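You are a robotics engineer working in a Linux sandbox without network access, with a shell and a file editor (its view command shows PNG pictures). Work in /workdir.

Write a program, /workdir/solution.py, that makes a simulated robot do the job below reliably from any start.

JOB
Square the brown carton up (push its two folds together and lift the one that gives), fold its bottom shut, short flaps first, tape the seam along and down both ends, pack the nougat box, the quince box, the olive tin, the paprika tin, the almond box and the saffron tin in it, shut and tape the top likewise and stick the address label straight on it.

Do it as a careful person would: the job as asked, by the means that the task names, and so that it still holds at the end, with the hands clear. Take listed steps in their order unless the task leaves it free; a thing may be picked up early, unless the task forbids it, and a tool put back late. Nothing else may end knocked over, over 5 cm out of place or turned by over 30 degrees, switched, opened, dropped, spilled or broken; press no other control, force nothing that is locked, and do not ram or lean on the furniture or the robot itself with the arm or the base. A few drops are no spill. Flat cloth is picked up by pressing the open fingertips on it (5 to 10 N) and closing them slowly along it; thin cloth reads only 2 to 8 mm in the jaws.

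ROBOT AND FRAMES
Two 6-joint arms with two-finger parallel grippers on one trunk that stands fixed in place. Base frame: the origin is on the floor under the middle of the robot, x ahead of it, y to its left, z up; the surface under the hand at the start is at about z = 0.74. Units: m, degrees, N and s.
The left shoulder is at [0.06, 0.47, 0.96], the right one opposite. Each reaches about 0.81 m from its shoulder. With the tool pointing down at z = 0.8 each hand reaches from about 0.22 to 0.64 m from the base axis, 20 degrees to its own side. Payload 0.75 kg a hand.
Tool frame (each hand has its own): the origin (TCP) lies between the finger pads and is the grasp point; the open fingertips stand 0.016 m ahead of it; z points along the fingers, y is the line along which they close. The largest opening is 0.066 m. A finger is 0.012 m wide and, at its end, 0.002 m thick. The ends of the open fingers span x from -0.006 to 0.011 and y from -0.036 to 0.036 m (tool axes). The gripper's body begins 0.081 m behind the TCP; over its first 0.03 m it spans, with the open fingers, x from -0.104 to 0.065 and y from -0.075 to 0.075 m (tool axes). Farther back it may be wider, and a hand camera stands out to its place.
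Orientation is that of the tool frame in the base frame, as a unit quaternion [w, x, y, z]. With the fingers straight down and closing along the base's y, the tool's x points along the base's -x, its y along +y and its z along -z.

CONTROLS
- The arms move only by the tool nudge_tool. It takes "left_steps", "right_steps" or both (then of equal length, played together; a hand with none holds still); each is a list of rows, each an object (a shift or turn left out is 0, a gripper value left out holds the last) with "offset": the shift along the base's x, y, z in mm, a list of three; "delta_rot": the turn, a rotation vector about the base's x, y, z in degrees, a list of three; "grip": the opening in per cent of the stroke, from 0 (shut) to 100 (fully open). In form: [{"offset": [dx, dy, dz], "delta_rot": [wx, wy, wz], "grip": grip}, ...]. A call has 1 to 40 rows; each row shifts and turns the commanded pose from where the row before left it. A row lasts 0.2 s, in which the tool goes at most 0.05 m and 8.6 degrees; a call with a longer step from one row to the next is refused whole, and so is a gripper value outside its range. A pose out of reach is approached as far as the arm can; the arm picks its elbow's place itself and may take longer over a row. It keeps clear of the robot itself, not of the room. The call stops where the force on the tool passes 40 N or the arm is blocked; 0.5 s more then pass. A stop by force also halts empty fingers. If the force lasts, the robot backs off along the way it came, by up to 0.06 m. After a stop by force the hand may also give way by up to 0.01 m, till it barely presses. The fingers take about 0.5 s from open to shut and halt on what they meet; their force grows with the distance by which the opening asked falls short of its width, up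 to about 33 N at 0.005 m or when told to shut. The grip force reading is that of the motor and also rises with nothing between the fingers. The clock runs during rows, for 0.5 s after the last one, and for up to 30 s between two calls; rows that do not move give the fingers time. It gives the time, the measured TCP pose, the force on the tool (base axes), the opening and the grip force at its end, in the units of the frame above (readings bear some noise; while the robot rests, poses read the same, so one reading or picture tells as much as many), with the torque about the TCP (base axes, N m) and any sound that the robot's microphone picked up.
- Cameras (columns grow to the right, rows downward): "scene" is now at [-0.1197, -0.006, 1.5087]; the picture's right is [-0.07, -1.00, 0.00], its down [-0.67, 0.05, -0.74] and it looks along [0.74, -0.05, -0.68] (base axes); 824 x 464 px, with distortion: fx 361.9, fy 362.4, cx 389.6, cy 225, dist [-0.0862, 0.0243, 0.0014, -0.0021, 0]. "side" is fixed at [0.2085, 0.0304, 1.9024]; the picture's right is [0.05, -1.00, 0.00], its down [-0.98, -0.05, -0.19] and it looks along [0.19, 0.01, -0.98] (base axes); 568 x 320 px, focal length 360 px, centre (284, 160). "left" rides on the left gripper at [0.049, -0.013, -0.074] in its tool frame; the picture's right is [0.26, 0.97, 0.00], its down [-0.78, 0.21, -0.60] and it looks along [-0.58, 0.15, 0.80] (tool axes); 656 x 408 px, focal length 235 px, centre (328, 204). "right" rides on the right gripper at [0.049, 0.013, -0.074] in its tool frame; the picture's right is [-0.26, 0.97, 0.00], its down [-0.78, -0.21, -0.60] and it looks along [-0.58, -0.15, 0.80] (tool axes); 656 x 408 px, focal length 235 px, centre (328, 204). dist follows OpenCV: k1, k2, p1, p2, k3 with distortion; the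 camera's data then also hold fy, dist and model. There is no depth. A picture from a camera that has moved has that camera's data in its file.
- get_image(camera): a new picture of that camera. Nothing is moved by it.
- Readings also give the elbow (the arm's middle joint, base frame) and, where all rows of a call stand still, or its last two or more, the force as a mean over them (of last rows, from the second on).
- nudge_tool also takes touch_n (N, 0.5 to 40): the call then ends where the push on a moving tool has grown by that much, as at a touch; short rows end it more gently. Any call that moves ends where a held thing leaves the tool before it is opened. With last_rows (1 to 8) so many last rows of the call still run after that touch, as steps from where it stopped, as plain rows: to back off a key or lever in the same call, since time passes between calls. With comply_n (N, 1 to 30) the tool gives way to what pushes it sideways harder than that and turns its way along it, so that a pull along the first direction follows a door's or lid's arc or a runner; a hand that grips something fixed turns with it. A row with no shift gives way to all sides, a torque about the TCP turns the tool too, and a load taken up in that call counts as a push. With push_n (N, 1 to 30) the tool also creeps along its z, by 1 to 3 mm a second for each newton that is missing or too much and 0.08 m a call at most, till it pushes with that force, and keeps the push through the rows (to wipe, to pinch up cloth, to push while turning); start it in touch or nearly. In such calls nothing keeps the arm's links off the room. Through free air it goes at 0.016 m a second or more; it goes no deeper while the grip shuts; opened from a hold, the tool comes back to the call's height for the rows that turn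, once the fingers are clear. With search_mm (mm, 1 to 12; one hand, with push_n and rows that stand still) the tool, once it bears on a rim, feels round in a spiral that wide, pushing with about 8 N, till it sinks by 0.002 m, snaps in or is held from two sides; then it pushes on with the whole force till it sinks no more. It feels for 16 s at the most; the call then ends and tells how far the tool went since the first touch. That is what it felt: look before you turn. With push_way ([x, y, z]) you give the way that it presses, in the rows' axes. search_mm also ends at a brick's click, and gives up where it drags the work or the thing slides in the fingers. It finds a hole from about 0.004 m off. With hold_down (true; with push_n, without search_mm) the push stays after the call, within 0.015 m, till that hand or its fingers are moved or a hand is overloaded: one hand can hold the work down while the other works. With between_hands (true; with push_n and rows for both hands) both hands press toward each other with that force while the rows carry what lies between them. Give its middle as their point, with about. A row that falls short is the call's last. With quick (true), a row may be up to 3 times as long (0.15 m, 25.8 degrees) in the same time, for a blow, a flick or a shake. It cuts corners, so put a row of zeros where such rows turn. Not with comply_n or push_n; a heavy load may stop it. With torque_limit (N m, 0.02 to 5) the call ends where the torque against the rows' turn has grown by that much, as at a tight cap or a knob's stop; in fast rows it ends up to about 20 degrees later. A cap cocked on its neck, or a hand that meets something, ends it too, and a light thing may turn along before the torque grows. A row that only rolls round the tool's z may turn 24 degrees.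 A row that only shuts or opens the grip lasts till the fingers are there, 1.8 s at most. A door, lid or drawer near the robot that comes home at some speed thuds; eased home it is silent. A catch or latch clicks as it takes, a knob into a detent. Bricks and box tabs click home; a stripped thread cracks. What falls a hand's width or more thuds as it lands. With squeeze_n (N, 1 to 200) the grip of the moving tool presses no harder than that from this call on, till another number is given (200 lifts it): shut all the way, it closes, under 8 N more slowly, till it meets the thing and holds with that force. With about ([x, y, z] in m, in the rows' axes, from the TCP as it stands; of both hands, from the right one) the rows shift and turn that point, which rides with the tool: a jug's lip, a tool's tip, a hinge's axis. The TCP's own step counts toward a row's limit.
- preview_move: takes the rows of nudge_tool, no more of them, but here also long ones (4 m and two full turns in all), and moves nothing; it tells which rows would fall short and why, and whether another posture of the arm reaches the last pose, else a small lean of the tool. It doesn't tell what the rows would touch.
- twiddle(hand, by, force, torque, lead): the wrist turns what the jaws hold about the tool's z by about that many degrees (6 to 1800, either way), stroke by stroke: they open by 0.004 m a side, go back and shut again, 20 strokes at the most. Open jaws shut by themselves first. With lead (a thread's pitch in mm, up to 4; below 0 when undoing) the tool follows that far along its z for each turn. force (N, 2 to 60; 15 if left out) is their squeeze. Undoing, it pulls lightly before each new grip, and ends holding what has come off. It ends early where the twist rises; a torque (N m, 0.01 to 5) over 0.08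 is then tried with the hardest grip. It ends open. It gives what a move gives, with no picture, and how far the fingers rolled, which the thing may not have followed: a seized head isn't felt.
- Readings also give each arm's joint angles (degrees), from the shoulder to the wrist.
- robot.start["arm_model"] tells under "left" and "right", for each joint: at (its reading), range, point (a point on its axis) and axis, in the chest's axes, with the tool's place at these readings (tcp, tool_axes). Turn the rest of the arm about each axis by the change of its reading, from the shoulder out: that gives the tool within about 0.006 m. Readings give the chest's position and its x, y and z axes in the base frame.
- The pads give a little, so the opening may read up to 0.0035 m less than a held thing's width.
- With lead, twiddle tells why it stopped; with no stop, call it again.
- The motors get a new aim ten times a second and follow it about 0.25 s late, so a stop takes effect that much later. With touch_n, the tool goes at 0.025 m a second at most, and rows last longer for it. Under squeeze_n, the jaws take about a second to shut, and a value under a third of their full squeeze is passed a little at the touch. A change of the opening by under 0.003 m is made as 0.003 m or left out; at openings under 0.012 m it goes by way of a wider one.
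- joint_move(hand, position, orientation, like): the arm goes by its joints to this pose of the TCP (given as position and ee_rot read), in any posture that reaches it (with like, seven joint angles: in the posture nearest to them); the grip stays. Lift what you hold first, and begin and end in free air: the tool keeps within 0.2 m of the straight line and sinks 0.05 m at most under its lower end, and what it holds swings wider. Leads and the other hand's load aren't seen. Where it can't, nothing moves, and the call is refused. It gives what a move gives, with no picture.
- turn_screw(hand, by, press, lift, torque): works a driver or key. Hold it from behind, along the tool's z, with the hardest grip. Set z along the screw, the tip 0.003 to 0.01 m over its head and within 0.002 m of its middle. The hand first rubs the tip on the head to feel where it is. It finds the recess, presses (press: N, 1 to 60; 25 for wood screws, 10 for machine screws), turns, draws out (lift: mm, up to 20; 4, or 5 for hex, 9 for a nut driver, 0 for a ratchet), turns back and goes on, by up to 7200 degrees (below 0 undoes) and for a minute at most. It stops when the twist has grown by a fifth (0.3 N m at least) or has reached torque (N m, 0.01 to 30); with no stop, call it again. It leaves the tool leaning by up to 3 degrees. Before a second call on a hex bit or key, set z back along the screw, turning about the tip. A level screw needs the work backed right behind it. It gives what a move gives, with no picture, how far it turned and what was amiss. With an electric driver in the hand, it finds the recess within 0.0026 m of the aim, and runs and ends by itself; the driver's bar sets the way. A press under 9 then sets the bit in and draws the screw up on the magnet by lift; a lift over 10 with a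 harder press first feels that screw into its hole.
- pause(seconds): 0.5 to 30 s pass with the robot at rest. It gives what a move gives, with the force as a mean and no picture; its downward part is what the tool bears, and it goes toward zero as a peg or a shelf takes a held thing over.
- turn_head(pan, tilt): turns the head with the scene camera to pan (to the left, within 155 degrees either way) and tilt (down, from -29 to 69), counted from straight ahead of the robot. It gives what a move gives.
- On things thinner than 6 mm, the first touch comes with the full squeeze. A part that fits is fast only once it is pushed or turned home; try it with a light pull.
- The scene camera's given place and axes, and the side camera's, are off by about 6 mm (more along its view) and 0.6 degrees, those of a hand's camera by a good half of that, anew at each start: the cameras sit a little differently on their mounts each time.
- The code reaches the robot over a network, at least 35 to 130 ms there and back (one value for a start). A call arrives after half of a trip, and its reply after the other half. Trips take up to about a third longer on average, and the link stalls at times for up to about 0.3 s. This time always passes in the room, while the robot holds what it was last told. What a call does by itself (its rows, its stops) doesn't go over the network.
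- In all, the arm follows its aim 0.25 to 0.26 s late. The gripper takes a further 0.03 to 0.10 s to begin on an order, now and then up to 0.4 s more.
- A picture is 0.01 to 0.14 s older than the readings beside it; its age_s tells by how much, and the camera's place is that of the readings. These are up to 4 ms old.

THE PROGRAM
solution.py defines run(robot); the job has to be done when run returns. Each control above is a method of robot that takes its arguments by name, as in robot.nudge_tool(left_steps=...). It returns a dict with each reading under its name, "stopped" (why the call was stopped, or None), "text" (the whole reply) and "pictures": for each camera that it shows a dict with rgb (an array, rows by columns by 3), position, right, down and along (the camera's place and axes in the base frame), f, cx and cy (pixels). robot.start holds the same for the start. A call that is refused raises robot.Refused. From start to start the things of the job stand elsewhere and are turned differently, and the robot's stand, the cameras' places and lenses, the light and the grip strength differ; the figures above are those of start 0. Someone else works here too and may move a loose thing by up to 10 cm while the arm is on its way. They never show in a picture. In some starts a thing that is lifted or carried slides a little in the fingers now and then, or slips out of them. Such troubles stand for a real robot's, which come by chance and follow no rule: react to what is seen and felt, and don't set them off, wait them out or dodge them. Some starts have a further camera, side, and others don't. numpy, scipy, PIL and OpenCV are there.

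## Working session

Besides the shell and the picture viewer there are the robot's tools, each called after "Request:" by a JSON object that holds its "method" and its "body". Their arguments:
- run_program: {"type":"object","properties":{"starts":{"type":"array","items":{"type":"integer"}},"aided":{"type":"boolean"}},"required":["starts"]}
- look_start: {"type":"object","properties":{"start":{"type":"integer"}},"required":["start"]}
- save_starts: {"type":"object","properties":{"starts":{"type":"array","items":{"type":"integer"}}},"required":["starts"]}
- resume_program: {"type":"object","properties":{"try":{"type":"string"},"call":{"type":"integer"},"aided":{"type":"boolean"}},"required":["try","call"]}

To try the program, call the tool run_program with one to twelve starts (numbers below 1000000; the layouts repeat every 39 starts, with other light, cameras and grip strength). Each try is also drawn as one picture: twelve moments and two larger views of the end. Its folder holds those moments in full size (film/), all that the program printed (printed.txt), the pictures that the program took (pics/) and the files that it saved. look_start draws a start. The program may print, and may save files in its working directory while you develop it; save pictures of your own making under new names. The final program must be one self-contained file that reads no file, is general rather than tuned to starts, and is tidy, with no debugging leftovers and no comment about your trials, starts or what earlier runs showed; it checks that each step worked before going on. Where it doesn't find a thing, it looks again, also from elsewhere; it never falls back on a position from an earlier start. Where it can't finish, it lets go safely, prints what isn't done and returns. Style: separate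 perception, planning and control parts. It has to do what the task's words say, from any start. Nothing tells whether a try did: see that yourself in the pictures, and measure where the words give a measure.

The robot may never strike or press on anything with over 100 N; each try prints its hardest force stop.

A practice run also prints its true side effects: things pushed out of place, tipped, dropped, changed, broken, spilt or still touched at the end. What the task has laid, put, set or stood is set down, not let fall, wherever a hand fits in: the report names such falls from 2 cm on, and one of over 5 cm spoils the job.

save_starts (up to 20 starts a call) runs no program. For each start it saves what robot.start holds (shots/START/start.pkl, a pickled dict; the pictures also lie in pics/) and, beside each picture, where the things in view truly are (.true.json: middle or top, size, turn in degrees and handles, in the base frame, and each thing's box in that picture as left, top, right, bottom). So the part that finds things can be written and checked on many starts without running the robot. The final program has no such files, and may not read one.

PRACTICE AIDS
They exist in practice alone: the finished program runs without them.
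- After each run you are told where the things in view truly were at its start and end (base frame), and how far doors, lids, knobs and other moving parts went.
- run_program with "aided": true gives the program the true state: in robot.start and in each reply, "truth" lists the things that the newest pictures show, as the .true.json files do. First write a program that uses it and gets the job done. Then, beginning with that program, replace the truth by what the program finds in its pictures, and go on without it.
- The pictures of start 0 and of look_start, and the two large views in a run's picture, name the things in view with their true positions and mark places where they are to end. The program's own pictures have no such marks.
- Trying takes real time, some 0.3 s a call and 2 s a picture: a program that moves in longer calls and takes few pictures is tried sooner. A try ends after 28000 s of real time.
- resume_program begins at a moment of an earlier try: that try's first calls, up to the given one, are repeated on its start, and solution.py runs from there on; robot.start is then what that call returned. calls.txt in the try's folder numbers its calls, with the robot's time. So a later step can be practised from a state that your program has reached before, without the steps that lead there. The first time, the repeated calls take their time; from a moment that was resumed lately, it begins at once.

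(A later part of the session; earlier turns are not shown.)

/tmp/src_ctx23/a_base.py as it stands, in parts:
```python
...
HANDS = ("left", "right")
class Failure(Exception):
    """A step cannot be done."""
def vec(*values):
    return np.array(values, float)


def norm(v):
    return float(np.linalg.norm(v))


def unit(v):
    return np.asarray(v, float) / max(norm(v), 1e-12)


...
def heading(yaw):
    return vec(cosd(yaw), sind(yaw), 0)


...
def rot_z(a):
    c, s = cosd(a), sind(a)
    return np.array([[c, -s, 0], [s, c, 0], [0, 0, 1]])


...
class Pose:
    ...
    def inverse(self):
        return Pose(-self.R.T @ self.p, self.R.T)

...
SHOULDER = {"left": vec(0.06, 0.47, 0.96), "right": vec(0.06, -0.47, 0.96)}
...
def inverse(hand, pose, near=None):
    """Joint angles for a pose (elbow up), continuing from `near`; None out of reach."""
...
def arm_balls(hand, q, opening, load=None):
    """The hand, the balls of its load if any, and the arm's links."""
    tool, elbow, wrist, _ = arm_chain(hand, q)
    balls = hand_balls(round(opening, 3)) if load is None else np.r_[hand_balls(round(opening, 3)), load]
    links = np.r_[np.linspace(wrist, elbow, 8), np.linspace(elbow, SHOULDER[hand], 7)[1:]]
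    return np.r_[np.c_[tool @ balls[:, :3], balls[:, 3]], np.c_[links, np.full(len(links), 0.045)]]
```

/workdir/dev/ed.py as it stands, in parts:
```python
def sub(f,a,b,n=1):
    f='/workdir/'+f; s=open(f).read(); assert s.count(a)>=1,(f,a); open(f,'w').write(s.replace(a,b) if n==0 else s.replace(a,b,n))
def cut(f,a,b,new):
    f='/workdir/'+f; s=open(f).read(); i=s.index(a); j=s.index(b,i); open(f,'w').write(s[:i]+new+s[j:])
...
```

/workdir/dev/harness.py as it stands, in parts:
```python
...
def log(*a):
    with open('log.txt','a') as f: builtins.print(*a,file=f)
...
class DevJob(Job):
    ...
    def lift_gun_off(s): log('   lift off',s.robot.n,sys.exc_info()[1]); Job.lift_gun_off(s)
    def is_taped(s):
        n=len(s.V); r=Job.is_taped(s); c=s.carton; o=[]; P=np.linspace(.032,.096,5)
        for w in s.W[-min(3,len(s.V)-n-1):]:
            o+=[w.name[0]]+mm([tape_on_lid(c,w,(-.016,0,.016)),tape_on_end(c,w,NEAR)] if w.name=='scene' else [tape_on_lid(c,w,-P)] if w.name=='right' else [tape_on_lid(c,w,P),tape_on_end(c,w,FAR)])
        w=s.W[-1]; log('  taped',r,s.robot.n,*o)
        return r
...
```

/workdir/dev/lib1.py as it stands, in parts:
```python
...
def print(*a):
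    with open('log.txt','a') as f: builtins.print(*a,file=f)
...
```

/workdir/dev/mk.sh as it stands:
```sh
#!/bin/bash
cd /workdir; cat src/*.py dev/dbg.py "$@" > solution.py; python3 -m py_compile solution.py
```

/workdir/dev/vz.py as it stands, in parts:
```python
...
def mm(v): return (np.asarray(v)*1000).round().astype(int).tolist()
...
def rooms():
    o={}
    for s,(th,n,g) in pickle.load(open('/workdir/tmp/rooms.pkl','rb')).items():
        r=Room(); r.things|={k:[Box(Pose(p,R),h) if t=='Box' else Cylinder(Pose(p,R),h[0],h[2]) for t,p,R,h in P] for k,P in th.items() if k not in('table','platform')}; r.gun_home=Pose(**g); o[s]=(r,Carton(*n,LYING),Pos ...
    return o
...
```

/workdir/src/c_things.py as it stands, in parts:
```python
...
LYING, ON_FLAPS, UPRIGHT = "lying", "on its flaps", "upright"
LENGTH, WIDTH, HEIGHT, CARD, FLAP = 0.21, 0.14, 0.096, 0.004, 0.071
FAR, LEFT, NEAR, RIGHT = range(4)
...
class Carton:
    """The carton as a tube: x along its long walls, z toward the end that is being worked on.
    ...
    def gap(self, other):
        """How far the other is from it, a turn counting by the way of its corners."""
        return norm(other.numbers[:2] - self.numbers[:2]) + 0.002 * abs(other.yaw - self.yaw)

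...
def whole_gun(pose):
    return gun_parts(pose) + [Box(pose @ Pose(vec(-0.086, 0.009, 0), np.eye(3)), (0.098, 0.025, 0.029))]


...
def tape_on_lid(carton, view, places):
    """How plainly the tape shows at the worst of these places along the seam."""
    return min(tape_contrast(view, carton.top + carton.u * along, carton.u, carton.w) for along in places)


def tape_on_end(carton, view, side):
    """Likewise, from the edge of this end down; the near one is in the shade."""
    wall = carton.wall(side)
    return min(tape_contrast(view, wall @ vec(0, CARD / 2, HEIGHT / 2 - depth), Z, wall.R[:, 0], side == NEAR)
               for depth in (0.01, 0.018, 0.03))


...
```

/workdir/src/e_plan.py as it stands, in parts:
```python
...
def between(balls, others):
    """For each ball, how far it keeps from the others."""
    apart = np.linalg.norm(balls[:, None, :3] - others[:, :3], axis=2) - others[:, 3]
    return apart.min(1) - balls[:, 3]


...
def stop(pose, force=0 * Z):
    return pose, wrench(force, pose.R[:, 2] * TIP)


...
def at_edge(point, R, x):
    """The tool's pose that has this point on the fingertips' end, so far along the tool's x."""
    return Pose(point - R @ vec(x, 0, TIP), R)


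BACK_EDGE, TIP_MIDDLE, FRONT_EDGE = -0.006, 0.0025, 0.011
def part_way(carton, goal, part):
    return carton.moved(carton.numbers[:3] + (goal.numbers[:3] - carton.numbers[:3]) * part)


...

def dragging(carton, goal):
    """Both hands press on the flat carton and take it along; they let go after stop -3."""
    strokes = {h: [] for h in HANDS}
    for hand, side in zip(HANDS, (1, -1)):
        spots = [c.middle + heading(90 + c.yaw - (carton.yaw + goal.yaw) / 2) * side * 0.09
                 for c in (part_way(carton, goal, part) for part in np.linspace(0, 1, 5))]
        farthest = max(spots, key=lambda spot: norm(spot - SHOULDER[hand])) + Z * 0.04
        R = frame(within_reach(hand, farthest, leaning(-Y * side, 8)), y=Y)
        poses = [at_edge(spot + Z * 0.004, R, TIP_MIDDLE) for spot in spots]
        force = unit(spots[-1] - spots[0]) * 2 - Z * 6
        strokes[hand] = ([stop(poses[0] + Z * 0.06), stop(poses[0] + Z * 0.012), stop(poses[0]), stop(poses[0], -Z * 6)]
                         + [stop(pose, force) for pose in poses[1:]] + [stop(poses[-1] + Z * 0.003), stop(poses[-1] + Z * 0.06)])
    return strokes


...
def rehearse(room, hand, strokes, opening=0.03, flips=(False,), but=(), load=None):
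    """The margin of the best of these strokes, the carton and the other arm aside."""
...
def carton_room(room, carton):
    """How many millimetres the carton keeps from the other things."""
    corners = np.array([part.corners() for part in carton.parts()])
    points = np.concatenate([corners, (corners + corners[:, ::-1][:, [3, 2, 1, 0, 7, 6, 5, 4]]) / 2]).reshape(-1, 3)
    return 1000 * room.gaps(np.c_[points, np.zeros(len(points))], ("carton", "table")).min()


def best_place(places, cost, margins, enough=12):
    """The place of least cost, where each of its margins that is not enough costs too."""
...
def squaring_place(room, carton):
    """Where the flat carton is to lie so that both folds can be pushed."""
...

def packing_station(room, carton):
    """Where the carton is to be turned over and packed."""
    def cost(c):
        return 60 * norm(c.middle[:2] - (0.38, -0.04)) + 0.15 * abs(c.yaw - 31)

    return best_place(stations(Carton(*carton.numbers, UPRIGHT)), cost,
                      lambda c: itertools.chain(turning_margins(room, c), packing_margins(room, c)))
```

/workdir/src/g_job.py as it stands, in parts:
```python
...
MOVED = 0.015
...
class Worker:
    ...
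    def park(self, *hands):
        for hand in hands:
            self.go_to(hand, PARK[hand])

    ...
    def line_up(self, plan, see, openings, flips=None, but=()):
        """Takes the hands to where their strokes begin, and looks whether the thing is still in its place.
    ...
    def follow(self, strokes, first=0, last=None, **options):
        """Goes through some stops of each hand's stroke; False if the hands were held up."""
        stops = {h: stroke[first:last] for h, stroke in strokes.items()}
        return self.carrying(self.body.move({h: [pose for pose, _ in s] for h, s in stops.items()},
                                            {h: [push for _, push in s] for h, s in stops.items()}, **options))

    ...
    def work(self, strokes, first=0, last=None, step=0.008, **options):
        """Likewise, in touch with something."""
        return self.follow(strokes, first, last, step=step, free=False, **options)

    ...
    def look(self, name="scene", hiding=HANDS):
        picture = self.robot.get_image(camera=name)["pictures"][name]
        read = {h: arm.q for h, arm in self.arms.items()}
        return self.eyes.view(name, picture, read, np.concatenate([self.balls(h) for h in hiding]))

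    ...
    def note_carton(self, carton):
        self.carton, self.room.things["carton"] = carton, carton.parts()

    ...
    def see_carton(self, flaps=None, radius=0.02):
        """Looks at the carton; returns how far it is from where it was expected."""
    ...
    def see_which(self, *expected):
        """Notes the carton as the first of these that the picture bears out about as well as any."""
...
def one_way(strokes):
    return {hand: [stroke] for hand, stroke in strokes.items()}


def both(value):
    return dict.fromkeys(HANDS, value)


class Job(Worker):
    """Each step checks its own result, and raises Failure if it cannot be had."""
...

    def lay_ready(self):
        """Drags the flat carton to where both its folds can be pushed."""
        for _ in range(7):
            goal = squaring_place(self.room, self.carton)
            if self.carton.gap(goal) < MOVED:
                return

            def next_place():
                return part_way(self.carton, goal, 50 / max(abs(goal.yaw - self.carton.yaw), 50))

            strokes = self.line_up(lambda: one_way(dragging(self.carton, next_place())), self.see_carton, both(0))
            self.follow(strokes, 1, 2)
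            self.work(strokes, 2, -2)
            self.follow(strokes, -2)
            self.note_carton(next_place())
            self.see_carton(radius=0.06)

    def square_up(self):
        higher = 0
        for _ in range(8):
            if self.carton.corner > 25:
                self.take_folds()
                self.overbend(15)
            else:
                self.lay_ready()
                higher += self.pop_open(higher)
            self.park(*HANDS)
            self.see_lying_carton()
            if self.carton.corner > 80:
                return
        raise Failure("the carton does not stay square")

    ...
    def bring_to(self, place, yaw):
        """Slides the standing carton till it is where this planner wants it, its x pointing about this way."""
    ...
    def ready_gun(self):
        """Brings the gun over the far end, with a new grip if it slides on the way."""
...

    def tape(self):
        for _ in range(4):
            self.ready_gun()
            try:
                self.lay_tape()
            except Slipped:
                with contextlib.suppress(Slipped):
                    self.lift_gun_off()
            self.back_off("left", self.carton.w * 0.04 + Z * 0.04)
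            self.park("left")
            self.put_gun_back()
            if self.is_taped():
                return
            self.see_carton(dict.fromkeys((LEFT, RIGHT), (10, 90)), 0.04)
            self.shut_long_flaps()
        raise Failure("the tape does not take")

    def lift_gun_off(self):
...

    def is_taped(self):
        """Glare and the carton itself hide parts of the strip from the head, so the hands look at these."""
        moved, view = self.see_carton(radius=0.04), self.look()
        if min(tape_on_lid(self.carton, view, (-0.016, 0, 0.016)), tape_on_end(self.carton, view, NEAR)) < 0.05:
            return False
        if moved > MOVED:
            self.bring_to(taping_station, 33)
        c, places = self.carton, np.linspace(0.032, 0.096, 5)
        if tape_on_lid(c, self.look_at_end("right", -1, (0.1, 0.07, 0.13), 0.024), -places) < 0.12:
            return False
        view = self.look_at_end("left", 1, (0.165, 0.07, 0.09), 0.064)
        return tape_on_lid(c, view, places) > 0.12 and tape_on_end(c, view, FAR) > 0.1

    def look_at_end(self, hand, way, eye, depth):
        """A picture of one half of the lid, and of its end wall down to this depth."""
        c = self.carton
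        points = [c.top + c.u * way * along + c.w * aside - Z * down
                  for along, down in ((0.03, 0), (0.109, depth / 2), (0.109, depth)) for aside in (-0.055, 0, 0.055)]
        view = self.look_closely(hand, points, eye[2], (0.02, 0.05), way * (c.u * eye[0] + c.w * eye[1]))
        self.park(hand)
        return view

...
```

```bash
cd /workdir && export PYTHONPATH=dev:tmp:$PYTHONPATH OMP_NUM_THREADS=1; cat > tmp/ed2.py <<'E'
from ed import *
cut(P,'def dragging(carton, goal):','''        farthest = max(spots''','''def dragging(carton, goal):
    """Both hands press on the flat carton, or far out on the shut one, and take it along; they let go after stop -3."""
    strokes, across = {}, 90 - (carton.yaw + goal.yaw) / 2
    if carton.stance == LYING:
        out, up, press = heading(across) * 0.09, Z * 0.004, -Z * 6
    else:
        lid = vec(LENGTH / 2 - 0.014, WIDTH / 2 - 0.014, 0)
        out = max((np.clip(heading(across + turn) * 0.1, -lid, lid) for turn in (0, 20, -20, 40, -40)), key=lambda v: round(norm(v), 3))
        up, press = carton.top - carton.middle, -Z * 10
    for hand, side in zip(HANDS, (1, -1)):
        spots = [c.middle + rot_z(c.yaw) @ out * side + up for c in (part_way(carton, goal, part) for part in np.linspace(0, 1, 5))]
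''')
sub(P,'norm(spot - SHOULDER[hand])) + Z * 0.04','norm(spot - SHOULDER[hand])) + Z * 0.036')
sub(P,'at_edge(spot + Z * 0.004, R, TIP_MIDDLE)','at_edge(spot, R, TIP_MIDDLE)')
sub(P,'unit(spots[-1] - spots[0]) * 2 - Z * 6','unit(spots[-1] - spots[0]) * 2 + press')
sub(P,'stop(poses[0]), stop(poses[0], -Z * 6)]','stop(poses[0]), stop(poses[0], press)]')
sub(P,'def packing_station(room, carton):','''def turning_place(room, carton):
    """Where the shut carton has room to be turned round."""
    def margins(c):
        yield min(carton_room(room, c.moved((*c.numbers[:2], yaw))) for yaw in range(0, 180, 15)) - 10

    def cost(c):
        return 20 * norm(c.middle - carton.middle) + 30 * abs(c.middle[1]) + 30 * abs(c.middle[0] - 0.36) - 3 * (c is carton)

    grid = itertools.product((0.36, 0.39), np.arange(-0.12, 0.17, 0.015))
    return best_place([carton] + [carton.moved(numbers) for numbers in grid], cost, margins)


def packing_station(room, carton):''')
cut(J,'    def lay_ready(self):','    def square_up(self):','''    def drag_toward(self, goal):
        """As far as the hands can turn the carton at one go."""
        def next_place():
            return part_way(self.carton, goal, 50 / max(abs(goal.yaw - self.carton.yaw), 50))

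        strokes = self.line_up(lambda: one_way(dragging(self.carton, next_place())), self.see_carton, both(0))
        self.follow(strokes, 1, 2)
        self.work(strokes, 2, -2)
        self.follow(strokes, -2)
        self.note_carton(next_place())

    def lay_ready(self):
        """Drags the flat carton to where both its folds can be pushed."""
        for _ in range(7):
            goal = squaring_place(self.room, self.carton)
            if self.carton.gap(goal) < MOVED:
                return
            self.drag_toward(goal)
            self.see_carton(radius=0.06)

''')
cut(J,'    def tape(self):','            self.ready_gun()','''    def tape(self):
        """Weak jaws cannot press the roller on the far end, so one that stays bare is turned to the front."""
        for attempt in range(5):
''')
sub(J,'''            if self.is_taped():
                return
''','''            bare = self.bare_part()
            if not bare:
                return
            if bare == "far end" and attempt % 2:
                self.turn_round()
''')
sub(J,'''        raise Failure("the tape does not take")
''','''        raise Failure(f"the tape does not take on the {bare}")

    def turn_round(self):
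        self.bring_to(turning_place, 33)
        goal = self.carton.moved(self.carton.numbers[:3] + (0, 0, 180))
        for _ in range(8):
            before = self.carton
            self.drag_toward(goal)
            self.park(*HANDS)
            if self.see_which(*(part_way(before, self.carton, part) for part in (1, 0.7, 0.35))).yaw > goal.yaw - 12:
                return
        raise Failure("the carton does not turn round")
''')
cut(J,'    def is_taped(self):','    def look_at_end(','''    def bare_part(self):
        """What lacks its tape, if anything. Glare and the carton hide parts of the strip from the head; the hands look at these."""
        moved, view = self.see_carton(radius=0.04), self.look()
        if tape_on_lid(self.carton, view, (-0.016, 0, 0.016)) < 0.05:
            return "seam"
        if tape_on_end(self.carton, view, NEAR) < 0.05:
            return "near end"
        if moved > MOVED:
            self.bring_to(taping_station, 33)
        c, places = self.carton, np.linspace(0.032, 0.096, 5)
        if tape_on_lid(c, self.look_at_end("right", -1, (0.1, 0.07, 0.13), 0.024), -places) < 0.12:
            return "seam"
        view = self.look_at_end("left", 1, (0.165, 0.07, 0.09), 0.064)
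        if tape_on_lid(c, view, places) < 0.12:
            return "seam"
        return "far end" if tape_on_end(c, view, FAR) < 0.1 else None

''')
sub(H,'def is_taped(s):','def bare_part(s):'); sub(H,'r=Job.is_taped(s)','r=Job.bare_part(s)'); sub(H,"log('  taped',r,","log('  taped',r or True,")
E
cat dev/ed.py; python3 tmp/ed2.py; sed -n "/^def dragging(/,/^\$/p" src/e_plan.py | tail -9; sed -n "/^def find_carton(/,/^def /p" src/c_things.py; grep -h "== st\|== turn" runs/129_start47[02]/log.txt; cat > tmp/t1.py <<'E'
from vz import *
o=[]
for s,(r,flat,g) in sorted(rooms().items()):
    r.things['gun']=whole_gun(g); m=[]
    for st in (ON_FLAPS,UPRIGHT):
        c=turning_place(r,Carton(.37,-.045,30,90,st,[90]*4)); goal=c.moved(c.numbers[:3]+(0,0,180)); M=[];H=[]
        free=min(carton_room(r,c.moved((*c.numbers[:2],y))) for y in range(0,180,5))
        while c.yaw<goal.yaw-1:
            n=part_way(c,goal,50/max(goal.yaw-c.yaw,50)); S=dragging(c,n)
            M+=[rehearse(r,h,[S[h]],0) for h in HANDS]
            H+=[1000*between(*[arm_balls(h,inverse(h,S[h][i][0]),0) for h in HANDS]) for i in (0,4,7)]; c=n
        m+=[round(min(M)),round(min(H))]
    o.append('%d %s %d %s'%(s,mm(c.middle[:2]),free,m))
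print(*o,sep='; ')
E
python3 tmp/t1.py
```

```text
def sub(f,a,b,n=1):
    f='/workdir/'+f; s=open(f).read(); assert s.count(a)>=1,(f,a); open(f,'w').write(s.replace(a,b) if n==0 else s.replace(a,b,n))
def cut(f,a,b,new):
    f='/workdir/'+f; s=open(f).read(); i=s.index(a); j=s.index(b,i); open(f,'w').write(s[:i]+new+s[j:])
P,J,T,V,C,H,A='src/e_plan.py','src/g_job.py','src/c_things.py','src/b_vision.py','src/f_ctrl.py','dev/harness.py','src/a_base.py'
        spots = [c.middle + rot_z(c.yaw) @ out * side + up for c in (part_way(carton, goal, part) for part in np.linspace(0, 1, 5))]
        farthest = max(spots, key=lambda spot: norm(spot - SHOULDER[hand])) + Z * 0.036
        R = frame(within_reach(hand, farthest, leaning(-Y * side, 8)), y=Y)
        poses = [at_edge(spot, R, TIP_MIDDLE) for spot in spots]
        force = unit(spots[-1] - spots[0]) * 2 + press
        strokes[hand] = ([stop(poses[0] + Z * 0.06), stop(poses[0] + Z * 0.012), stop(poses[0]), stop(poses[0], press)]
                         + [stop(pose, force) for pose in poses[1:]] + [stop(poses[-1] + Z * 0.003), stop(poses[-1] + Z * 0.06)])
    return strokes

def find_carton(expected, view, radius, flaps=None):
    """The carton within radius of where it is expected, and how sure that is.

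    flaps: for each side whose flap may have moved, the least and the greatest angle.
    """
    colour = brown if expected.corner < 15 else card
    tint, flaps, turn = colour(view), flaps or {}, min(90, 15 + 400 * radius)
    place, _ = match(view, tint, expected.model, expected.middle, radius, expected.yaw + np.arange(-turn, turn + 1, 4), 0.004)
    x, _ = fit(expected.model, np.r_[place, expected.corner], (0.008, 0.008, 4, 3), [view], colour, (6, 4, 3))
    carton = expected.moved(x)
    spread = np.r_[0.004, 0.004, 2, 3, [5 if side in flaps else 2 for side in range(4)]]
    for _ in range(2 if flaps else 1):
        for side, (least, most) in flaps.items():
            carton = max((carton.with_flaps({side: a}) for a in np.arange(most, least - 1, -4)),
                         key=lambda c: evidence(c, view, tint) - 50 * wrong_shade(c, view, side)
                         - min(0.1 * abs(c.flaps[side] - expected.flaps[side]), 3))
        x, backing = fit(lambda x: Carton(*x[:4], expected.stance, x[4:]).parts(), np.r_[carton.numbers, carton.flaps],
                         spread, [view], colour, (3, 2, 2), prior=np.r_[carton.numbers[:3], expected.corner, carton.flaps])
        carton = Carton(*x[:4], expected.stance, x[4:])
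    return carton, backing


def find_lying_carton(expected, view):
== standing it bottom up call 103 t236
== turning the carton over call 303 t644
== sticking the label on call 589 t1255
== standing it bottom up call 76 t171
== turning the carton over call 194 t399
== sticking the label on call 488 t1028Traceback (most recent call last):
  File "/workdir/tmp/t1.py", line 12, in <module>
    m+=[round(min(M)),round(min(H))]
                            ~~~^^^
ValueError: The truth value of an array with more than one element is ambiguous. Use a.any() or a.all()
```

```bash
cd /workdir && ls && wc -l src/*.py && cat tmp/t1.py && cat mk.sh && diff -r /tmp/src_ctx23 src | head -300
```

```text
__pycache__
dev
mk.sh
pics
runs
shots
solution.py
src
start0
tmp
   212 src/a_base.py
   353 src/b_vision.py
   454 src/c_things.py
    90 src/d_eyes.py
   799 src/e_plan.py
   259 src/f_ctrl.py
   925 src/g_job.py
  3092 total
from vz import *
o=[]
for s,(r,flat,g) in sorted(rooms().items()):
    r.things['gun']=whole_gun(g); m=[]
    for st in (ON_FLAPS,UPRIGHT):
        c=turning_place(r,Carton(.37,-.045,30,90,st,[90]*4)); goal=c.moved(c.numbers[:3]+(0,0,180)); M=[];H=[]
        free=min(carton_room(r,c.moved((*c.numbers[:2],y))) for y in range(0,180,5))
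        while c.yaw<goal.yaw-1:
            n=part_way(c,goal,50/max(goal.yaw-c.yaw,50)); S=dragging(c,n)
            M+=[rehearse(r,h,[S[h]],0) for h in HANDS]
            H+=[1000*between(*[arm_balls(h,inverse(h,S[h][i][0]),0) for h in HANDS]) for i in (0,4,7)]; c=n
        m+=[round(min(M)),round(min(H))]
    o.append('%d %s %d %s'%(s,mm(c.middle[:2]),free,m))
print(*o,sep='; ')
#!/bin/bash
# mk.sh "UNTIL=..;RESUME=('run',call);TRUTH=..;VERBOSE=.."
cd /workdir; (cat src/*.py dev/harness.py; echo "UNTIL=99;RESUME=None;TRUTH=1;VERBOSE=1"; echo "$1") > solution.py; python3 -m pyflakes solution.py 2>/dev/null | grep -v "imported but\|redefinition" ; python3 -c "compile(open('solution.py').read(),'s','exec')"
diff -r /tmp/src_ctx23/c_things.py src/c_things.py
409a410,431
> def held_label_parts(tool, side, x):
>     """The label that hangs from the fingertips, from their angle to its length and where on it they are."""
>     return [Box(tool @ at_tips(vec(*x[1:]), frame(heading(x[0]), y=side * Z)).inverse(), LABEL / 2)]
> 
> 
> def find_held_label(view, tool, side, skew, pinch):
>     """The angle between the fingers and the length of the label, which may have swung round, and how sure that is."""
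>     def model(x):
>         return held_label_parts(tool, side, x)
> 
>     gauge, best = edge_gauge(view, 0.8), (-1.0, vec(skew, *pinch))
>     shifts = np.array(list(itertools.product(*[np.arange(-0.012, 0.013, 0.002)] * 2, [0])))
>     for turn in range(-30, 31, 3):
>         label, = model(vec(skew + turn, *pinch))
>         outline = Outline([label], view)
>         if len(outline.uv) > 10:
>             scores = gauge(outline, outline.points - (shifts @ label.pose.R.T)[:, None]) - abs(turn) / 300
>             best = max(best, (scores.max(), vec(skew + turn, *(pinch + shifts[scores.argmax()]))), key=lambda item: item[0])
>     x, backing = fit(model, best[1], (5, 0.003, 0.003, 0.001), [view], None, (2, 2))
>     return x[0], backing
> 
> 
diff -r /tmp/src_ctx23/e_plan.py src/e_plan.py
159,160c159,166
<     """Both hands press on the flat carton and take it along; they let go after stop -3."""
<     strokes = {h: [] for h in HANDS}
---
>     """Both hands press on the flat carton, or far out on the shut one, and take it along; they let go after stop -3."""
>     strokes, across = {}, 90 - (carton.yaw + goal.yaw) / 2
>     if carton.stance == LYING:
>         out, up, press = heading(across) * 0.09, Z * 0.004, -Z * 6
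>     else:
>         lid = vec(LENGTH / 2 - 0.014, WIDTH / 2 - 0.014, 0)
>         out = max((np.clip(heading(across + turn) * 0.1, -lid, lid) for turn in (0, 20, -20, 40, -40)), key=lambda v: round(norm(v), 3))
>         up, press = carton.top - carton.middle, -Z * 10
162,164c168,169
<         spots = [c.middle + heading(90 + c.yaw - (carton.yaw + goal.yaw) / 2) * side * 0.09
<                  for c in (part_way(carton, goal, part) for part in np.linspace(0, 1, 5))]
<         farthest = max(spots, key=lambda spot: norm(spot - SHOULDER[hand])) + Z * 0.04
---
>         spots = [c.middle + rot_z(c.yaw) @ out * side + up for c in (part_way(carton, goal, part) for part in np.linspace(0, 1, 5))]
>         farthest = max(spots, key=lambda spot: norm(spot - SHOULDER[hand])) + Z * 0.036
166,168c171,173
<         poses = [at_edge(spot + Z * 0.004, R, TIP_MIDDLE) for spot in spots]
<         force = unit(spots[-1] - spots[0]) * 2 - Z * 6
<         strokes[hand] = ([stop(poses[0] + Z * 0.06), stop(poses[0] + Z * 0.012), stop(poses[0]), stop(poses[0], -Z * 6)]
---
>         poses = [at_edge(spot, R, TIP_MIDDLE) for spot in spots]
>         force = unit(spots[-1] - spots[0]) * 2 + press
>         strokes[hand] = ([stop(poses[0] + Z * 0.06), stop(poses[0] + Z * 0.012), stop(poses[0]), stop(poses[0], press)]
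564a570
> SHOWING = inverse("right", Pose(forward("right", PARK["right"]).p, rot_z(44) @ DOWN))  # a hanging label faces the head
567c573
< def laying(carton, side, skew=0):
---
> def laying(carton, side, skew, pinch):
569,570c575
<     skew *= 0.95 if abs(skew) > 35 else 0.4  # held at its end, it swings most of the way into line with the fingers
<     pinch, way, strokes = label_pinch(skew), heading(carton.yaw + skew), []
---
>     way, strokes = heading(carton.yaw + skew), []
743c748
<         yield rehearse(room, "right", [stroke[::2] for stroke in laying(c, 1)], 0.008, (True, False))
---
>         yield rehearse(room, "right", [stroke[::2] for stroke in laying(c, 1, 0, label_pinch(0))], 0.008, (True, False))
773a779,790
> 
> 
> def turning_place(room, carton):
>     """Where the shut carton has room to be turned round."""
>     def margins(c):
>         yield min(carton_room(room, c.moved((*c.numbers[:2], yaw))) for yaw in range(0, 180, 15)) - 10
> 
>     def cost(c):
>         return 20 * norm(c.middle - carton.middle) + 30 * abs(c.middle[1]) + 30 * abs(c.middle[0] - 0.36) - 3 * (c is carton)
> 
>     grid = itertools.product((0.36, 0.39), np.arange(-0.12, 0.17, 0.015))
>     return best_place([carton] + [carton.moved(numbers) for numbers in grid], cost, margins)
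diff -r /tmp/src_ctx23/g_job.py src/g_job.py
321a322,332
>     def drag_toward(self, goal):
>         """As far as the hands can turn the carton at one go."""
>         def next_place():
>             return part_way(self.carton, goal, 50 / max(abs(goal.yaw - self.carton.yaw), 50))
> 
>         strokes = self.line_up(lambda: one_way(dragging(self.carton, next_place())), self.see_carton, both(0))
>         self.follow(strokes, 1, 2)
>         self.work(strokes, 2, -2)
>         self.follow(strokes, -2)
>         self.note_carton(next_place())
> 
328,336c339
< 
<             def next_place():
<                 return part_way(self.carton, goal, 50 / max(abs(goal.yaw - self.carton.yaw), 50))
< 
<             strokes = self.line_up(lambda: one_way(dragging(self.carton, next_place())), self.see_carton, both(0))
<             self.follow(strokes, 1, 2)
<             self.work(strokes, 2, -2)
<             self.follow(strokes, -2)
<             self.note_carton(next_place())
---
>             self.drag_toward(goal)
669c672,673
<         for _ in range(4):
---
>         """Weak jaws cannot press the roller on the far end, so one that stays bare is turned to the front."""
>         for attempt in range(5):
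679c683,684
<             if self.is_taped():
---
>             bare = self.bare_part()
>             if not bare:
680a686,687
>             if bare == "far end" and attempt % 2:
>                 self.turn_round()
683c690,701
<         raise Failure("the tape does not take")
---
>         raise Failure(f"the tape does not take on the {bare}")
> 
>     def turn_round(self):
>         self.bring_to(turning_place, 33)
>         goal = self.carton.moved(self.carton.numbers[:3] + (0, 0, 180))
>         for _ in range(8):
>             before = self.carton
>             self.drag_toward(goal)
>             self.park(*HANDS)
>             if self.see_which(*(part_way(before, self.carton, part) for part in (1, 0.7, 0.35))).yaw > goal.yaw - 12:
>                 return
>         raise Failure("the carton does not turn round")
691,692c709,710
<     def is_taped(self):
<         """Glare and the carton itself hide parts of the strip from the head, so the hands look at these."""
---
>     def bare_part(self):
>         """What lacks its tape, if anything. Glare and the carton hide parts of the strip from the head; the hands look at these."""
694,695c712,715
<         if min(tape_on_lid(self.carton, view, (-0.016, 0, 0.016)), tape_on_end(self.carton, view, NEAR)) < 0.05:
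<             return False
---
>         if tape_on_lid(self.carton, view, (-0.016, 0, 0.016)) < 0.05:
>             return "seam"
>         if tape_on_end(self.carton, view, NEAR) < 0.05:
>             return "near end"
700c720
<             return False
---
>             return "seam"
702c722,724
<         return tape_on_lid(c, view, places) > 0.12 and tape_on_end(c, view, FAR) > 0.1
---
>         if tape_on_lid(c, view, places) < 0.12:
>             return "seam"
>         return "far end" if tape_on_end(c, view, FAR) < 0.1 else None
836c858
<         """Returns how the label lies in the hand: which side is up, and how far it is turned."""
---
>         """Returns how the label lies in the hand: which side is up, how far it is turned, and where it is pinched."""
849,851c871,876
<             self.park("right")
<             if not is_white(self.look(), self.label.pose @ (X * 0.02)):
<                 return np.sign(tool.R[2, 1]), wrap(atan2d(tool.R[1, 2], tool.R[0, 2]) - yaw_of(self.label.pose))
---
>             self.go_to("right", SHOWING, rest=2)
>             view = self.look()
>             if not is_white(view, self.label.pose @ (X * 0.02)):
>                 side, skew = np.sign(tool.R[2, 1]), wrap(atan2d(tool.R[1, 2], tool.R[0, 2]) - yaw_of(self.label.pose))
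>                 seen, backing = find_held_label(view, self.arms["right"].pose, side, skew, label_pinch(skew))
>                 return side, seen if backing > 0.6 else skew, label_pinch(skew)
856,857c881,882
<         side, skew = self.take_label()
<         strokes = self.line_up(lambda: {"right": laying(self.carton, side, skew)}, self.see_carton, {"right": None},
---
>         held = self.take_label()
>         strokes = self.line_up(lambda: {"right": laying(self.carton, *held)}, self.see_carton, {"right": None},
```

```bash
cd /workdir && cat src/g_job.py | sed -n 1,420p
```

```text
# ======================================================================================
# Control: moving about, looking, and keeping track of the things
# ======================================================================================

SURE, PLAIN = 0.45, 0.7
MOVED = 0.015
END_ON = 0.018  # the least slip of the tape gun that shows while its handle points at the head


class Slipped(Failure):
    """A thing no longer sits in the hand as it should."""


class Worker:
    """The robot with its eyes, and what it knows of the room."""

    def __init__(self, robot):
        self.robot, self.body, self.eyes, self.room = robot, Body(robot), Eyes(robot.start), Room()
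        self.arms = self.body.arms
        self.loads, self.taken = dict.fromkeys(HANDS), dict.fromkeys(HANDS)
        self.carton = self.gun = self.gun_found = self.label = None
        self.grip = GUN_GRIP
        self.goods, self.piles, self.overview = {}, dict(EMPTY), None

    def balls(self, hand):
        arm = self.arms[hand]
        return arm_balls(hand, arm.q + arm.zero, arm.opening, self.loads[hand])

    def gap_at(self, hand, but=(), opening=None):
        """A function that tells how much room a list of postures of this arm has."""
        other, opening = self.balls(OTHER[hand]), self.arms[hand].opening if opening is None else opening

        def gap(postures):
            balls = np.concatenate([arm_balls(hand, q, opening, self.loads[hand]) for q in postures])
            return min(self.room.gaps(balls, but).min(), 1 if OTHER[hand] in but else between(balls, other).min())
        return gap

    def go_to(self, hand, q, opening=None, **options):
        """Takes an arm round everything to this posture."""
        arm = self.arms[hand]
        gap_at = self.gap_at(hand, opening=max(arm.opening, opening or 0))
        for _ in range(3):
            way = route(hand, arm.wanted + arm.zero, q, gap_at)
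            if self.carrying(self.body.travel({hand: way}, grip=None if opening is None else {hand: opening}, **options)):
                return
        raise Failure(f"the {hand} arm is held up on its way")

    def park(self, *hands):
        for hand in hands:
            self.go_to(hand, PARK[hand])

    def approach(self, hand, strokes, opening=None, flips=(False,), but=()):
        """Takes the hand to the start of the best of these strokes, and returns that."""
        gap_at = self.gap_at(hand, ("carton", "table", *but), opening)
        margin, index, q = best_stroke(hand, strokes, gap_at, self.arms[hand].q, flips)
        if margin < -25:
            raise Failure(f"the {hand} hand has no room to work")
        self.go_to(hand, q, opening)
        return strokes[index]

    def line_up(self, plan, see, openings, flips=None, but=()):
        """Takes the hands to where their strokes begin, and looks whether the thing is still in its place.

        plan() gives the strokes that each hand may choose from; see() tells how far the thing has moved.
        """
        for _ in range(4):
            ways = plan()
            chosen = {h: self.approach(h, strokes, openings[h], (flips or {}).get(h, (False,)), (*ways, *but))
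                      for h, strokes in ways.items()}
            if see() < MOVED:
                return {h: most_like(chosen[h], strokes) for h, strokes in plan().items()}
        raise Failure("the thing does not stay in its place")

    def follow(self, strokes, first=0, last=None, **options):
        """Goes through some stops of each hand's stroke; False if the hands were held up."""
        stops = {h: stroke[first:last] for h, stroke in strokes.items()}
        return self.carrying(self.body.move({h: [pose for pose, _ in s] for h, s in stops.items()},
                                            {h: [push for _, push in s] for h, s in stops.items()}, **options))

    def carrying(self, outcome):
        """Passes the outcome of a move on, unless a hand has lost its load in it."""
        for hand, arm in self.arms.items():
            if self.loads[hand] is not None and (arm.opening < 0.012 or not outcome and self.body.grip(hand, 0) < 0.012):
                self.loads[hand] = self.taken[hand] = None
                raise Slipped(f"the {hand} hand has lost what it held")
        return outcome

    def work(self, strokes, first=0, last=None, step=0.008, **options):
        """Likewise, in touch with something."""
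        return self.follow(strokes, first, last, step=step, free=False, **options)

    def back_off(self, hand, *offsets):
        """The hand stops pressing and goes through these offsets from where it is."""
        return self.follow({hand: [stop(self.arms[hand].goal + offset) for offset in (0 * Z, *offsets)]}, step=0.015)

    def withdraw(self, *hands):
        """The hands stop pressing and draw back, upward along their fingers."""
        tools = {h: self.arms[h].goal for h in hands}
        self.follow({h: [stop(tool + (Z * 0.5 - tool.R[:, 2]) * back) for back in (0, 0.05)] for h, tool in tools.items()}, step=0.012)

    def grasp(self, strokes, force, load=None):
        """Shuts the hand on a thing, at stop 2 of its stroke."""
        (hand, stroke), = strokes.items()
        self.body.grip(hand, 0, squeeze_n=force)
        self.loads[hand], self.taken[hand] = load, stroke

    def release(self, hand, opening):
        self.loads[hand] = self.taken[hand] = None
        self.body.grip(hand, opening)

    def let_go(self):
        """Puts back what the hands hold, and takes them out of the way."""
        for hand in reversed(HANDS):
            with contextlib.suppress(Failure, self.robot.Refused):
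                self.back_off(hand, Z * 0.04)
            with contextlib.suppress(Failure, self.robot.Refused):
                if self.taken[hand]:
                    strokes = {hand: self.taken[hand][::-1]}
                    self.approach(hand, [strokes[hand]], flips=(False, True), but=set(self.room.things) - {"platform"})
                    self.work(strokes, 1, -2)
                    self.release(hand, self.arms[hand].opening + 0.014)
                    self.follow(strokes, -2)
                self.park(hand)

    def hold(self, seconds):
        self.body.take(self.robot.pause(seconds=seconds))

    def look(self, name="scene", hiding=HANDS):
        picture = self.robot.get_image(camera=name)["pictures"][name]
        read = {h: arm.q for h, arm in self.arms.items()}
        return self.eyes.view(name, picture, read, np.concatenate([self.balls(h) for h in hiding]))

    def look_over_table(self):
        """The leaflet is left out, whose print is like that of the goods."""
        return self.look().cover(self.room.things["leaflet"])

    def look_closely(self, hand, points, height=0.2, offsets=(0.05, 0.12), aside=0):
        """A picture of these points by the hand's camera."""
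        postures = viewpoints(hand, self.eyes.mounts[hand], np.atleast_2d(points), (height, height + 0.05), offsets,
                              self.gap_at(hand), aside)
        if not postures:
            raise Failure(f"the {hand} camera finds no place to look from")
        self.go_to(hand, min(postures, key=lambda q: norm(q - self.arms[hand].q)), rest=1)
        return self.look(hand)

    def idle_hand(self):
        return min(HANDS, key=lambda h: norm(self.arms[h].push) + bool(self.taken[h]))

    def seek(self, name, find, view, hand, middle):
        """What find makes of the view or, if that is not sure, of what the hand sees from above."""
        thing, score = find(view)
        for height in (0.33, 0.24):
            if score < SURE:
                thing, score = max((thing, score), find(self.look_closely(hand, middle, height)), key=lambda item: item[1])
        if score < SURE / 2:
            raise Failure(f"the {name} is not to be seen")
        return thing

    def note_carton(self, carton):
        self.carton, self.room.things["carton"] = carton, carton.parts()

    def note_gun(self, gun):
        self.gun, self.room.things["gun"] = gun, whole_gun(gun)

    def note_feeder(self, parts):
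        self.label, self.room.things["feeder"] = parts[0], parts

    def note_goods(self, name, box):
        self.goods[name], self.room.things[name] = box, [box]

    def see_carton(self, flaps=None, radius=0.02):
        """Looks at the carton; returns how far it is from where it was expected."""
        expected, view = self.carton, self.look()
        carton, backing = find_carton(expected, view, radius, flaps)
        if backing < PLAIN:
            carton, backing = max((carton, backing), *(find_carton(expected, view, other, flaps) for other in (0.004, 0.13)),
                                  key=lambda item: item[1])
        if backing < SURE / 2:
            carton = self.seek("carton", lambda v: find_carton(expected, v, 0.13, flaps), self.look(), self.idle_hand(), expected.middle)
        self.note_carton(carton)
        return carton.gap(expected)

    def see_which(self, *expected):
        """Notes the carton as the first of these that the picture bears out about as well as any."""
        view = self.look()
        for radius in (0.04, 0.15):
            found = [find_carton(guess, view, radius) for guess in expected]
            best = max(backing for _, backing in found)
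            if best > 0.75:
                break
        self.note_carton(next(carton for carton, backing in found if backing > best - 0.05))
        return self.carton

    def see_lying_carton(self):
        self.note_carton(find_lying_carton(self.carton, self.look())[0])

    def see_gun(self):
        expected = self.gun @ GUN_CENTRE
        gun, score = find_gun(self.look(), expected, 0.13)
        if norm(gun @ GUN_CENTRE - expected) < 0.025 or score < SURE:
            return 0
        self.note_gun(gun)
        self.see_gun_closely()
        return norm(gun @ GUN_CENTRE - expected)

    def see_gun_closely(self):
        for _ in range(3):
            middle, view = self.gun @ GUN_CENTRE, self.look_closely("right", self.gun @ GUN_BALLS[:, :3], 0.22)
            gun, backing = gun_close_up(self.gun, view)
            if backing > SURE:
                return self.note_gun(gun)
            self.park("right")
            self.note_gun(self.seek("tape gun", lambda v: find_gun(v, middle, 0.2), self.look(), "right", middle))

    def goods_but(self, name):
        return [box for other, box in self.goods.items() if other != name]

    def see_goods(self, name):
        expected = self.goods[name]
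        box, score = box_close_up(expected, self.look("left"), self.goods_but(name))
        if score < SURE:
            box, score = find_goods(name, self.look_over_table(), expected.pose.p, 0.15, expected.pose.p[2] - expected.half[2],
                                    2 * expected.half)
        self.note_goods(name, box)
        return norm(box.pose.p - expected.pose.p) + 0.0005 * abs(wrap(yaw_of(box.pose) - yaw_of(expected.pose), 180))

    def see_feeder_closely(self):
        middle = self.label.pose.p
        view = self.look_closely("right", middle, 0.2)
        self.note_feeder(self.seek("label feeder", lambda v: find_feeder([v], middle, 0.13), view, "right", middle))

    def see_feeder(self):
        parts, backing = feeder_close_up(self.label, self.look("right"))
        if backing < SURE:
            self.see_feeder_closely()
            return MOVED
        self.note_feeder(parts)
        return 0

    def see_gun_in_hand(self, on_lid=False, least=0):
        """Notes how the gun sits in the jaws now, if its roller has moved by more than least."""
        tool = self.arms["right"].pose
        expected = tool @ self.grip.inverse()
        gun, score = find_held_gun(expected, self.grip.p, self.look(hiding=("left",)), self.carton.parts())
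        if score > 0.5 and norm(gun.p - expected.p) > least:
            gap = gun.p[2] - self.carton.top[2] - ROLLER
            self.grip = (gun - Z * min(gap, 0.004) * on_lid).inverse() @ tool
        self.check_grip()

    def check_grip(self):
        if self.grip.p[2] > GUN_GRIP.p[2] + 0.014 or self.grip.gap(GUN_GRIP)[1] > 16:
            raise Slipped("the tape gun does not sit right in the hand")


# ======================================================================================
# Control: the steps of the job
# ======================================================================================

def one_way(strokes):
    return {hand: [stroke] for hand, stroke in strokes.items()}


def both(value):
    return dict.fromkeys(HANDS, value)


class Job(Worker):
    """Each step checks its own result, and raises Failure if it cannot be had."""

    def survey(self):
        """Finds the things, and from the flat carton the errors of cameras and joints."""
        self.room.things["unknown"] = [block((0, -1, 0), (1, 1, 0.82))]
        self.park(*HANDS)
        self.body.take(self.robot.turn_head(pan=0, tilt=52))
        view = self.look()
        for _ in range(3):
            carton = self.seek("flat carton", find_flat_carton, view, "left", vec(0.42, 0.05, TABLE))
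            views = [view] + [v for hand in HANDS for v in self.look_around(hand, carton.middle)] + [self.look()]
            view = views[-1]
            if norm(find_flat_carton(view)[0].middle - carton.middle) < 0.004:
                break
        carton, _ = self.eyes.calibrate(carton, views)
        turned = by_its_creases(carton, views)
        carton = carton if turned is carton else self.eyes.calibrate(turned, views)[0]
        self.note_carton(carton.moved((*carton.numbers[:2], wrap(carton.yaw + 90) - 90)))
        for hand in HANDS:
            self.arms[hand].zero = self.eyes.zero(hand)
        self.find_the_rest(self.look())
        del self.room.things["unknown"]
        self.see_gun_closely()
        self.gun_found, self.room.gun_home = self.gun, gun_place(self.room, self.gun, self.carton)
        if self.room.gun_home is not self.gun:
            self.move_gun()
        self.park(*HANDS)

    def look_around(self, hand, target):
        postures = viewpoints(hand, self.eyes.mounts[hand], target[None], (0.26, 0.34), (0.08, 0.2), self.gap_at(hand))
        views = []
        for q in shortest_tour(self.arms[hand].q, self.eyes.telling_postures(hand, postures[::len(postures) // 60 or 1], 8)):
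            self.go_to(hand, q, rest=1)
            views.append(self.look(hand))
        self.park(hand)
        return views

    def find_the_rest(self, view):
        leaflet, score = find_leaflet(view)
        if score > 0.6:
            self.room.things["leaflet"] = leaflet
        view.cover(self.room.things["leaflet"])
        board = self.room.things["board"] = self.seek("board", find_board, view, "left", vec(0.48, 0.38, TABLE))
        middle = board[0].pose.p
        for name in GOODS:
            self.note_goods(name, self.seek(name, lambda v: find_goods(name, v, middle, 0.17, TABLE + BOARD[2], on=board[0]),
                                            view, "left", middle))
        middle = vec(0.43, -0.28, TABLE)
        self.note_gun(self.seek("tape gun", lambda v: find_gun(v, middle, 0.22), view, "right", middle))
        middle = vec(0.48, -0.45, TABLE)
        self.note_feeder(self.seek("label feeder", lambda v: find_feeder([v], middle, 0.18), view, "right", middle))

    def drag_toward(self, goal):
        """As far as the hands can turn the carton at one go."""
        def next_place():
            return part_way(self.carton, goal, 50 / max(abs(goal.yaw - self.carton.yaw), 50))

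        strokes = self.line_up(lambda: one_way(dragging(self.carton, next_place())), self.see_carton, both(0))
        self.follow(strokes, 1, 2)
        self.work(strokes, 2, -2)
        self.follow(strokes, -2)
        self.note_carton(next_place())

    def lay_ready(self):
        """Drags the flat carton to where both its folds can be pushed."""
        for _ in range(7):
            goal = squaring_place(self.room, self.carton)
            if self.carton.gap(goal) < MOVED:
                return
            self.drag_toward(goal)
            self.see_carton(radius=0.06)

    def square_up(self):
        higher = 0
        for _ in range(8):
            if self.carton.corner > 25:
                self.take_folds()
                self.overbend(15)
            else:
                self.lay_ready()
                higher += self.pop_open(higher)
            self.park(*HANDS)
            self.see_lying_carton()
            if self.carton.corner > 80:
                return
        raise Failure("the carton does not stay square")

    def pop_open(self, higher):
        """Opens the flat carton; if its fold does not give, returns how much higher the right hand is to meet it next time."""
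        strokes = self.line_up(lambda: one_way(popping(self.carton, higher)), self.see_carton, both(0.066))
        self.follow(strokes, 1, 2)
        self.body.settle(*HANDS)
        self.follow(strokes, 2, 3)
        self.work(strokes, 3, 4, step=0.005)
        self.work(strokes, 4, 5, step=0.005)
        span = norm(self.arms["left"].pose.p - self.arms["right"].pose.p)
        for i in range(5, len(strokes["left"])):
            self.work(strokes, i, i + 1, step=0.005)
            given = norm(self.arms["left"].pose.p - self.arms["right"].pose.p) < span - 0.008
            if given:
                break
        self.work(squeezing(self.carton, [(35, 0.003, 6), (45, 0.003, 5)]), turn=3)
        if find_carton(popped(self.carton), self.look(), 0.03)[1] > 0.6:
            self.overbend(15)
            return 0
        self.work({hand: stroke[4:2:-1] for hand, stroke in strokes.items()})
        self.withdraw(*HANDS)
        return -0.0015 if given else 0.0015

    def take_folds(self):
        def plan():
            strokes = squeezing(self.carton, [(self.carton.corner, lead, 0) for lead in (-0.017, 0.002)])
            return {hand: [led_in(stroke, Z * 0.05)] for hand, stroke in strokes.items()}

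        self.work(self.line_up(plan, self.see_carton, both(0.066)), 1)

    def overbend(self, seconds):
        """Holds the carton well past square, so that it springs back to square."""
        start = max(55, self.carton.corner)
        self.work(squeezing(self.carton, [(a, 0.002, 3) for a in np.linspace(start, 138, 9)]), step=0.012, turn=4)
        self.hold(seconds)
        back = squeezing(self.carton, [(a, 0.003, 0) for a in np.linspace(125, start + 10, 6)] + [(start, 0, 0), (start, -0.02, 0)])
        self.work(back, step=0.012, turn=4)
        self.body.move({hand: self.arms[hand].goal + Z * 0.1 for hand in HANDS})
        self.note_carton(Carton(*(self.carton.middle - self.carton.u * 0.02 * cosd(self.carton.corner))[:2], self.carton.yaw, 90, LYING))

    def stand_up(self):
        """Stands the carton with its bottom up."""
        for _ in range(3):
            lying, goal = self.carton, folding_place(self.room, self.carton)
            strokes = self.line_up(lambda: {"right": standing_up(self.carton, goal)}, self.see_carton, {"right": 0.04})
            self.follow(strokes, 1, 2, step=0.015)
            self.work(strokes, 2, 3, step=0.005, grip={"right": 0}, rest=2)
            self.work(strokes, 3, -1, step=0.03)
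            self.body.grip("right", 0.03)
            self.follow(strokes, -1)
            self.note_carton(goal)
            self.park("right")
            if self.see_which(goal.opened(), goal, lying).stance == ON_FLAPS:
                return
        raise Failure("the carton does not stand")

    def shift(self, hand, goal):
        strokes = self.line_up(lambda: {hand: shifting(self.carton, goal)}, self.see_carton, {hand: 0.03})
        self.follow(strokes, 1, 2)
        self.body.grip(hand, 0, squeeze_n=200)
        self.work(strokes, 2, -1, step=0.015)
        self.body.grip(hand, 0.03)
        self.follow(strokes, -1)

    def clasp(self, goal):
```

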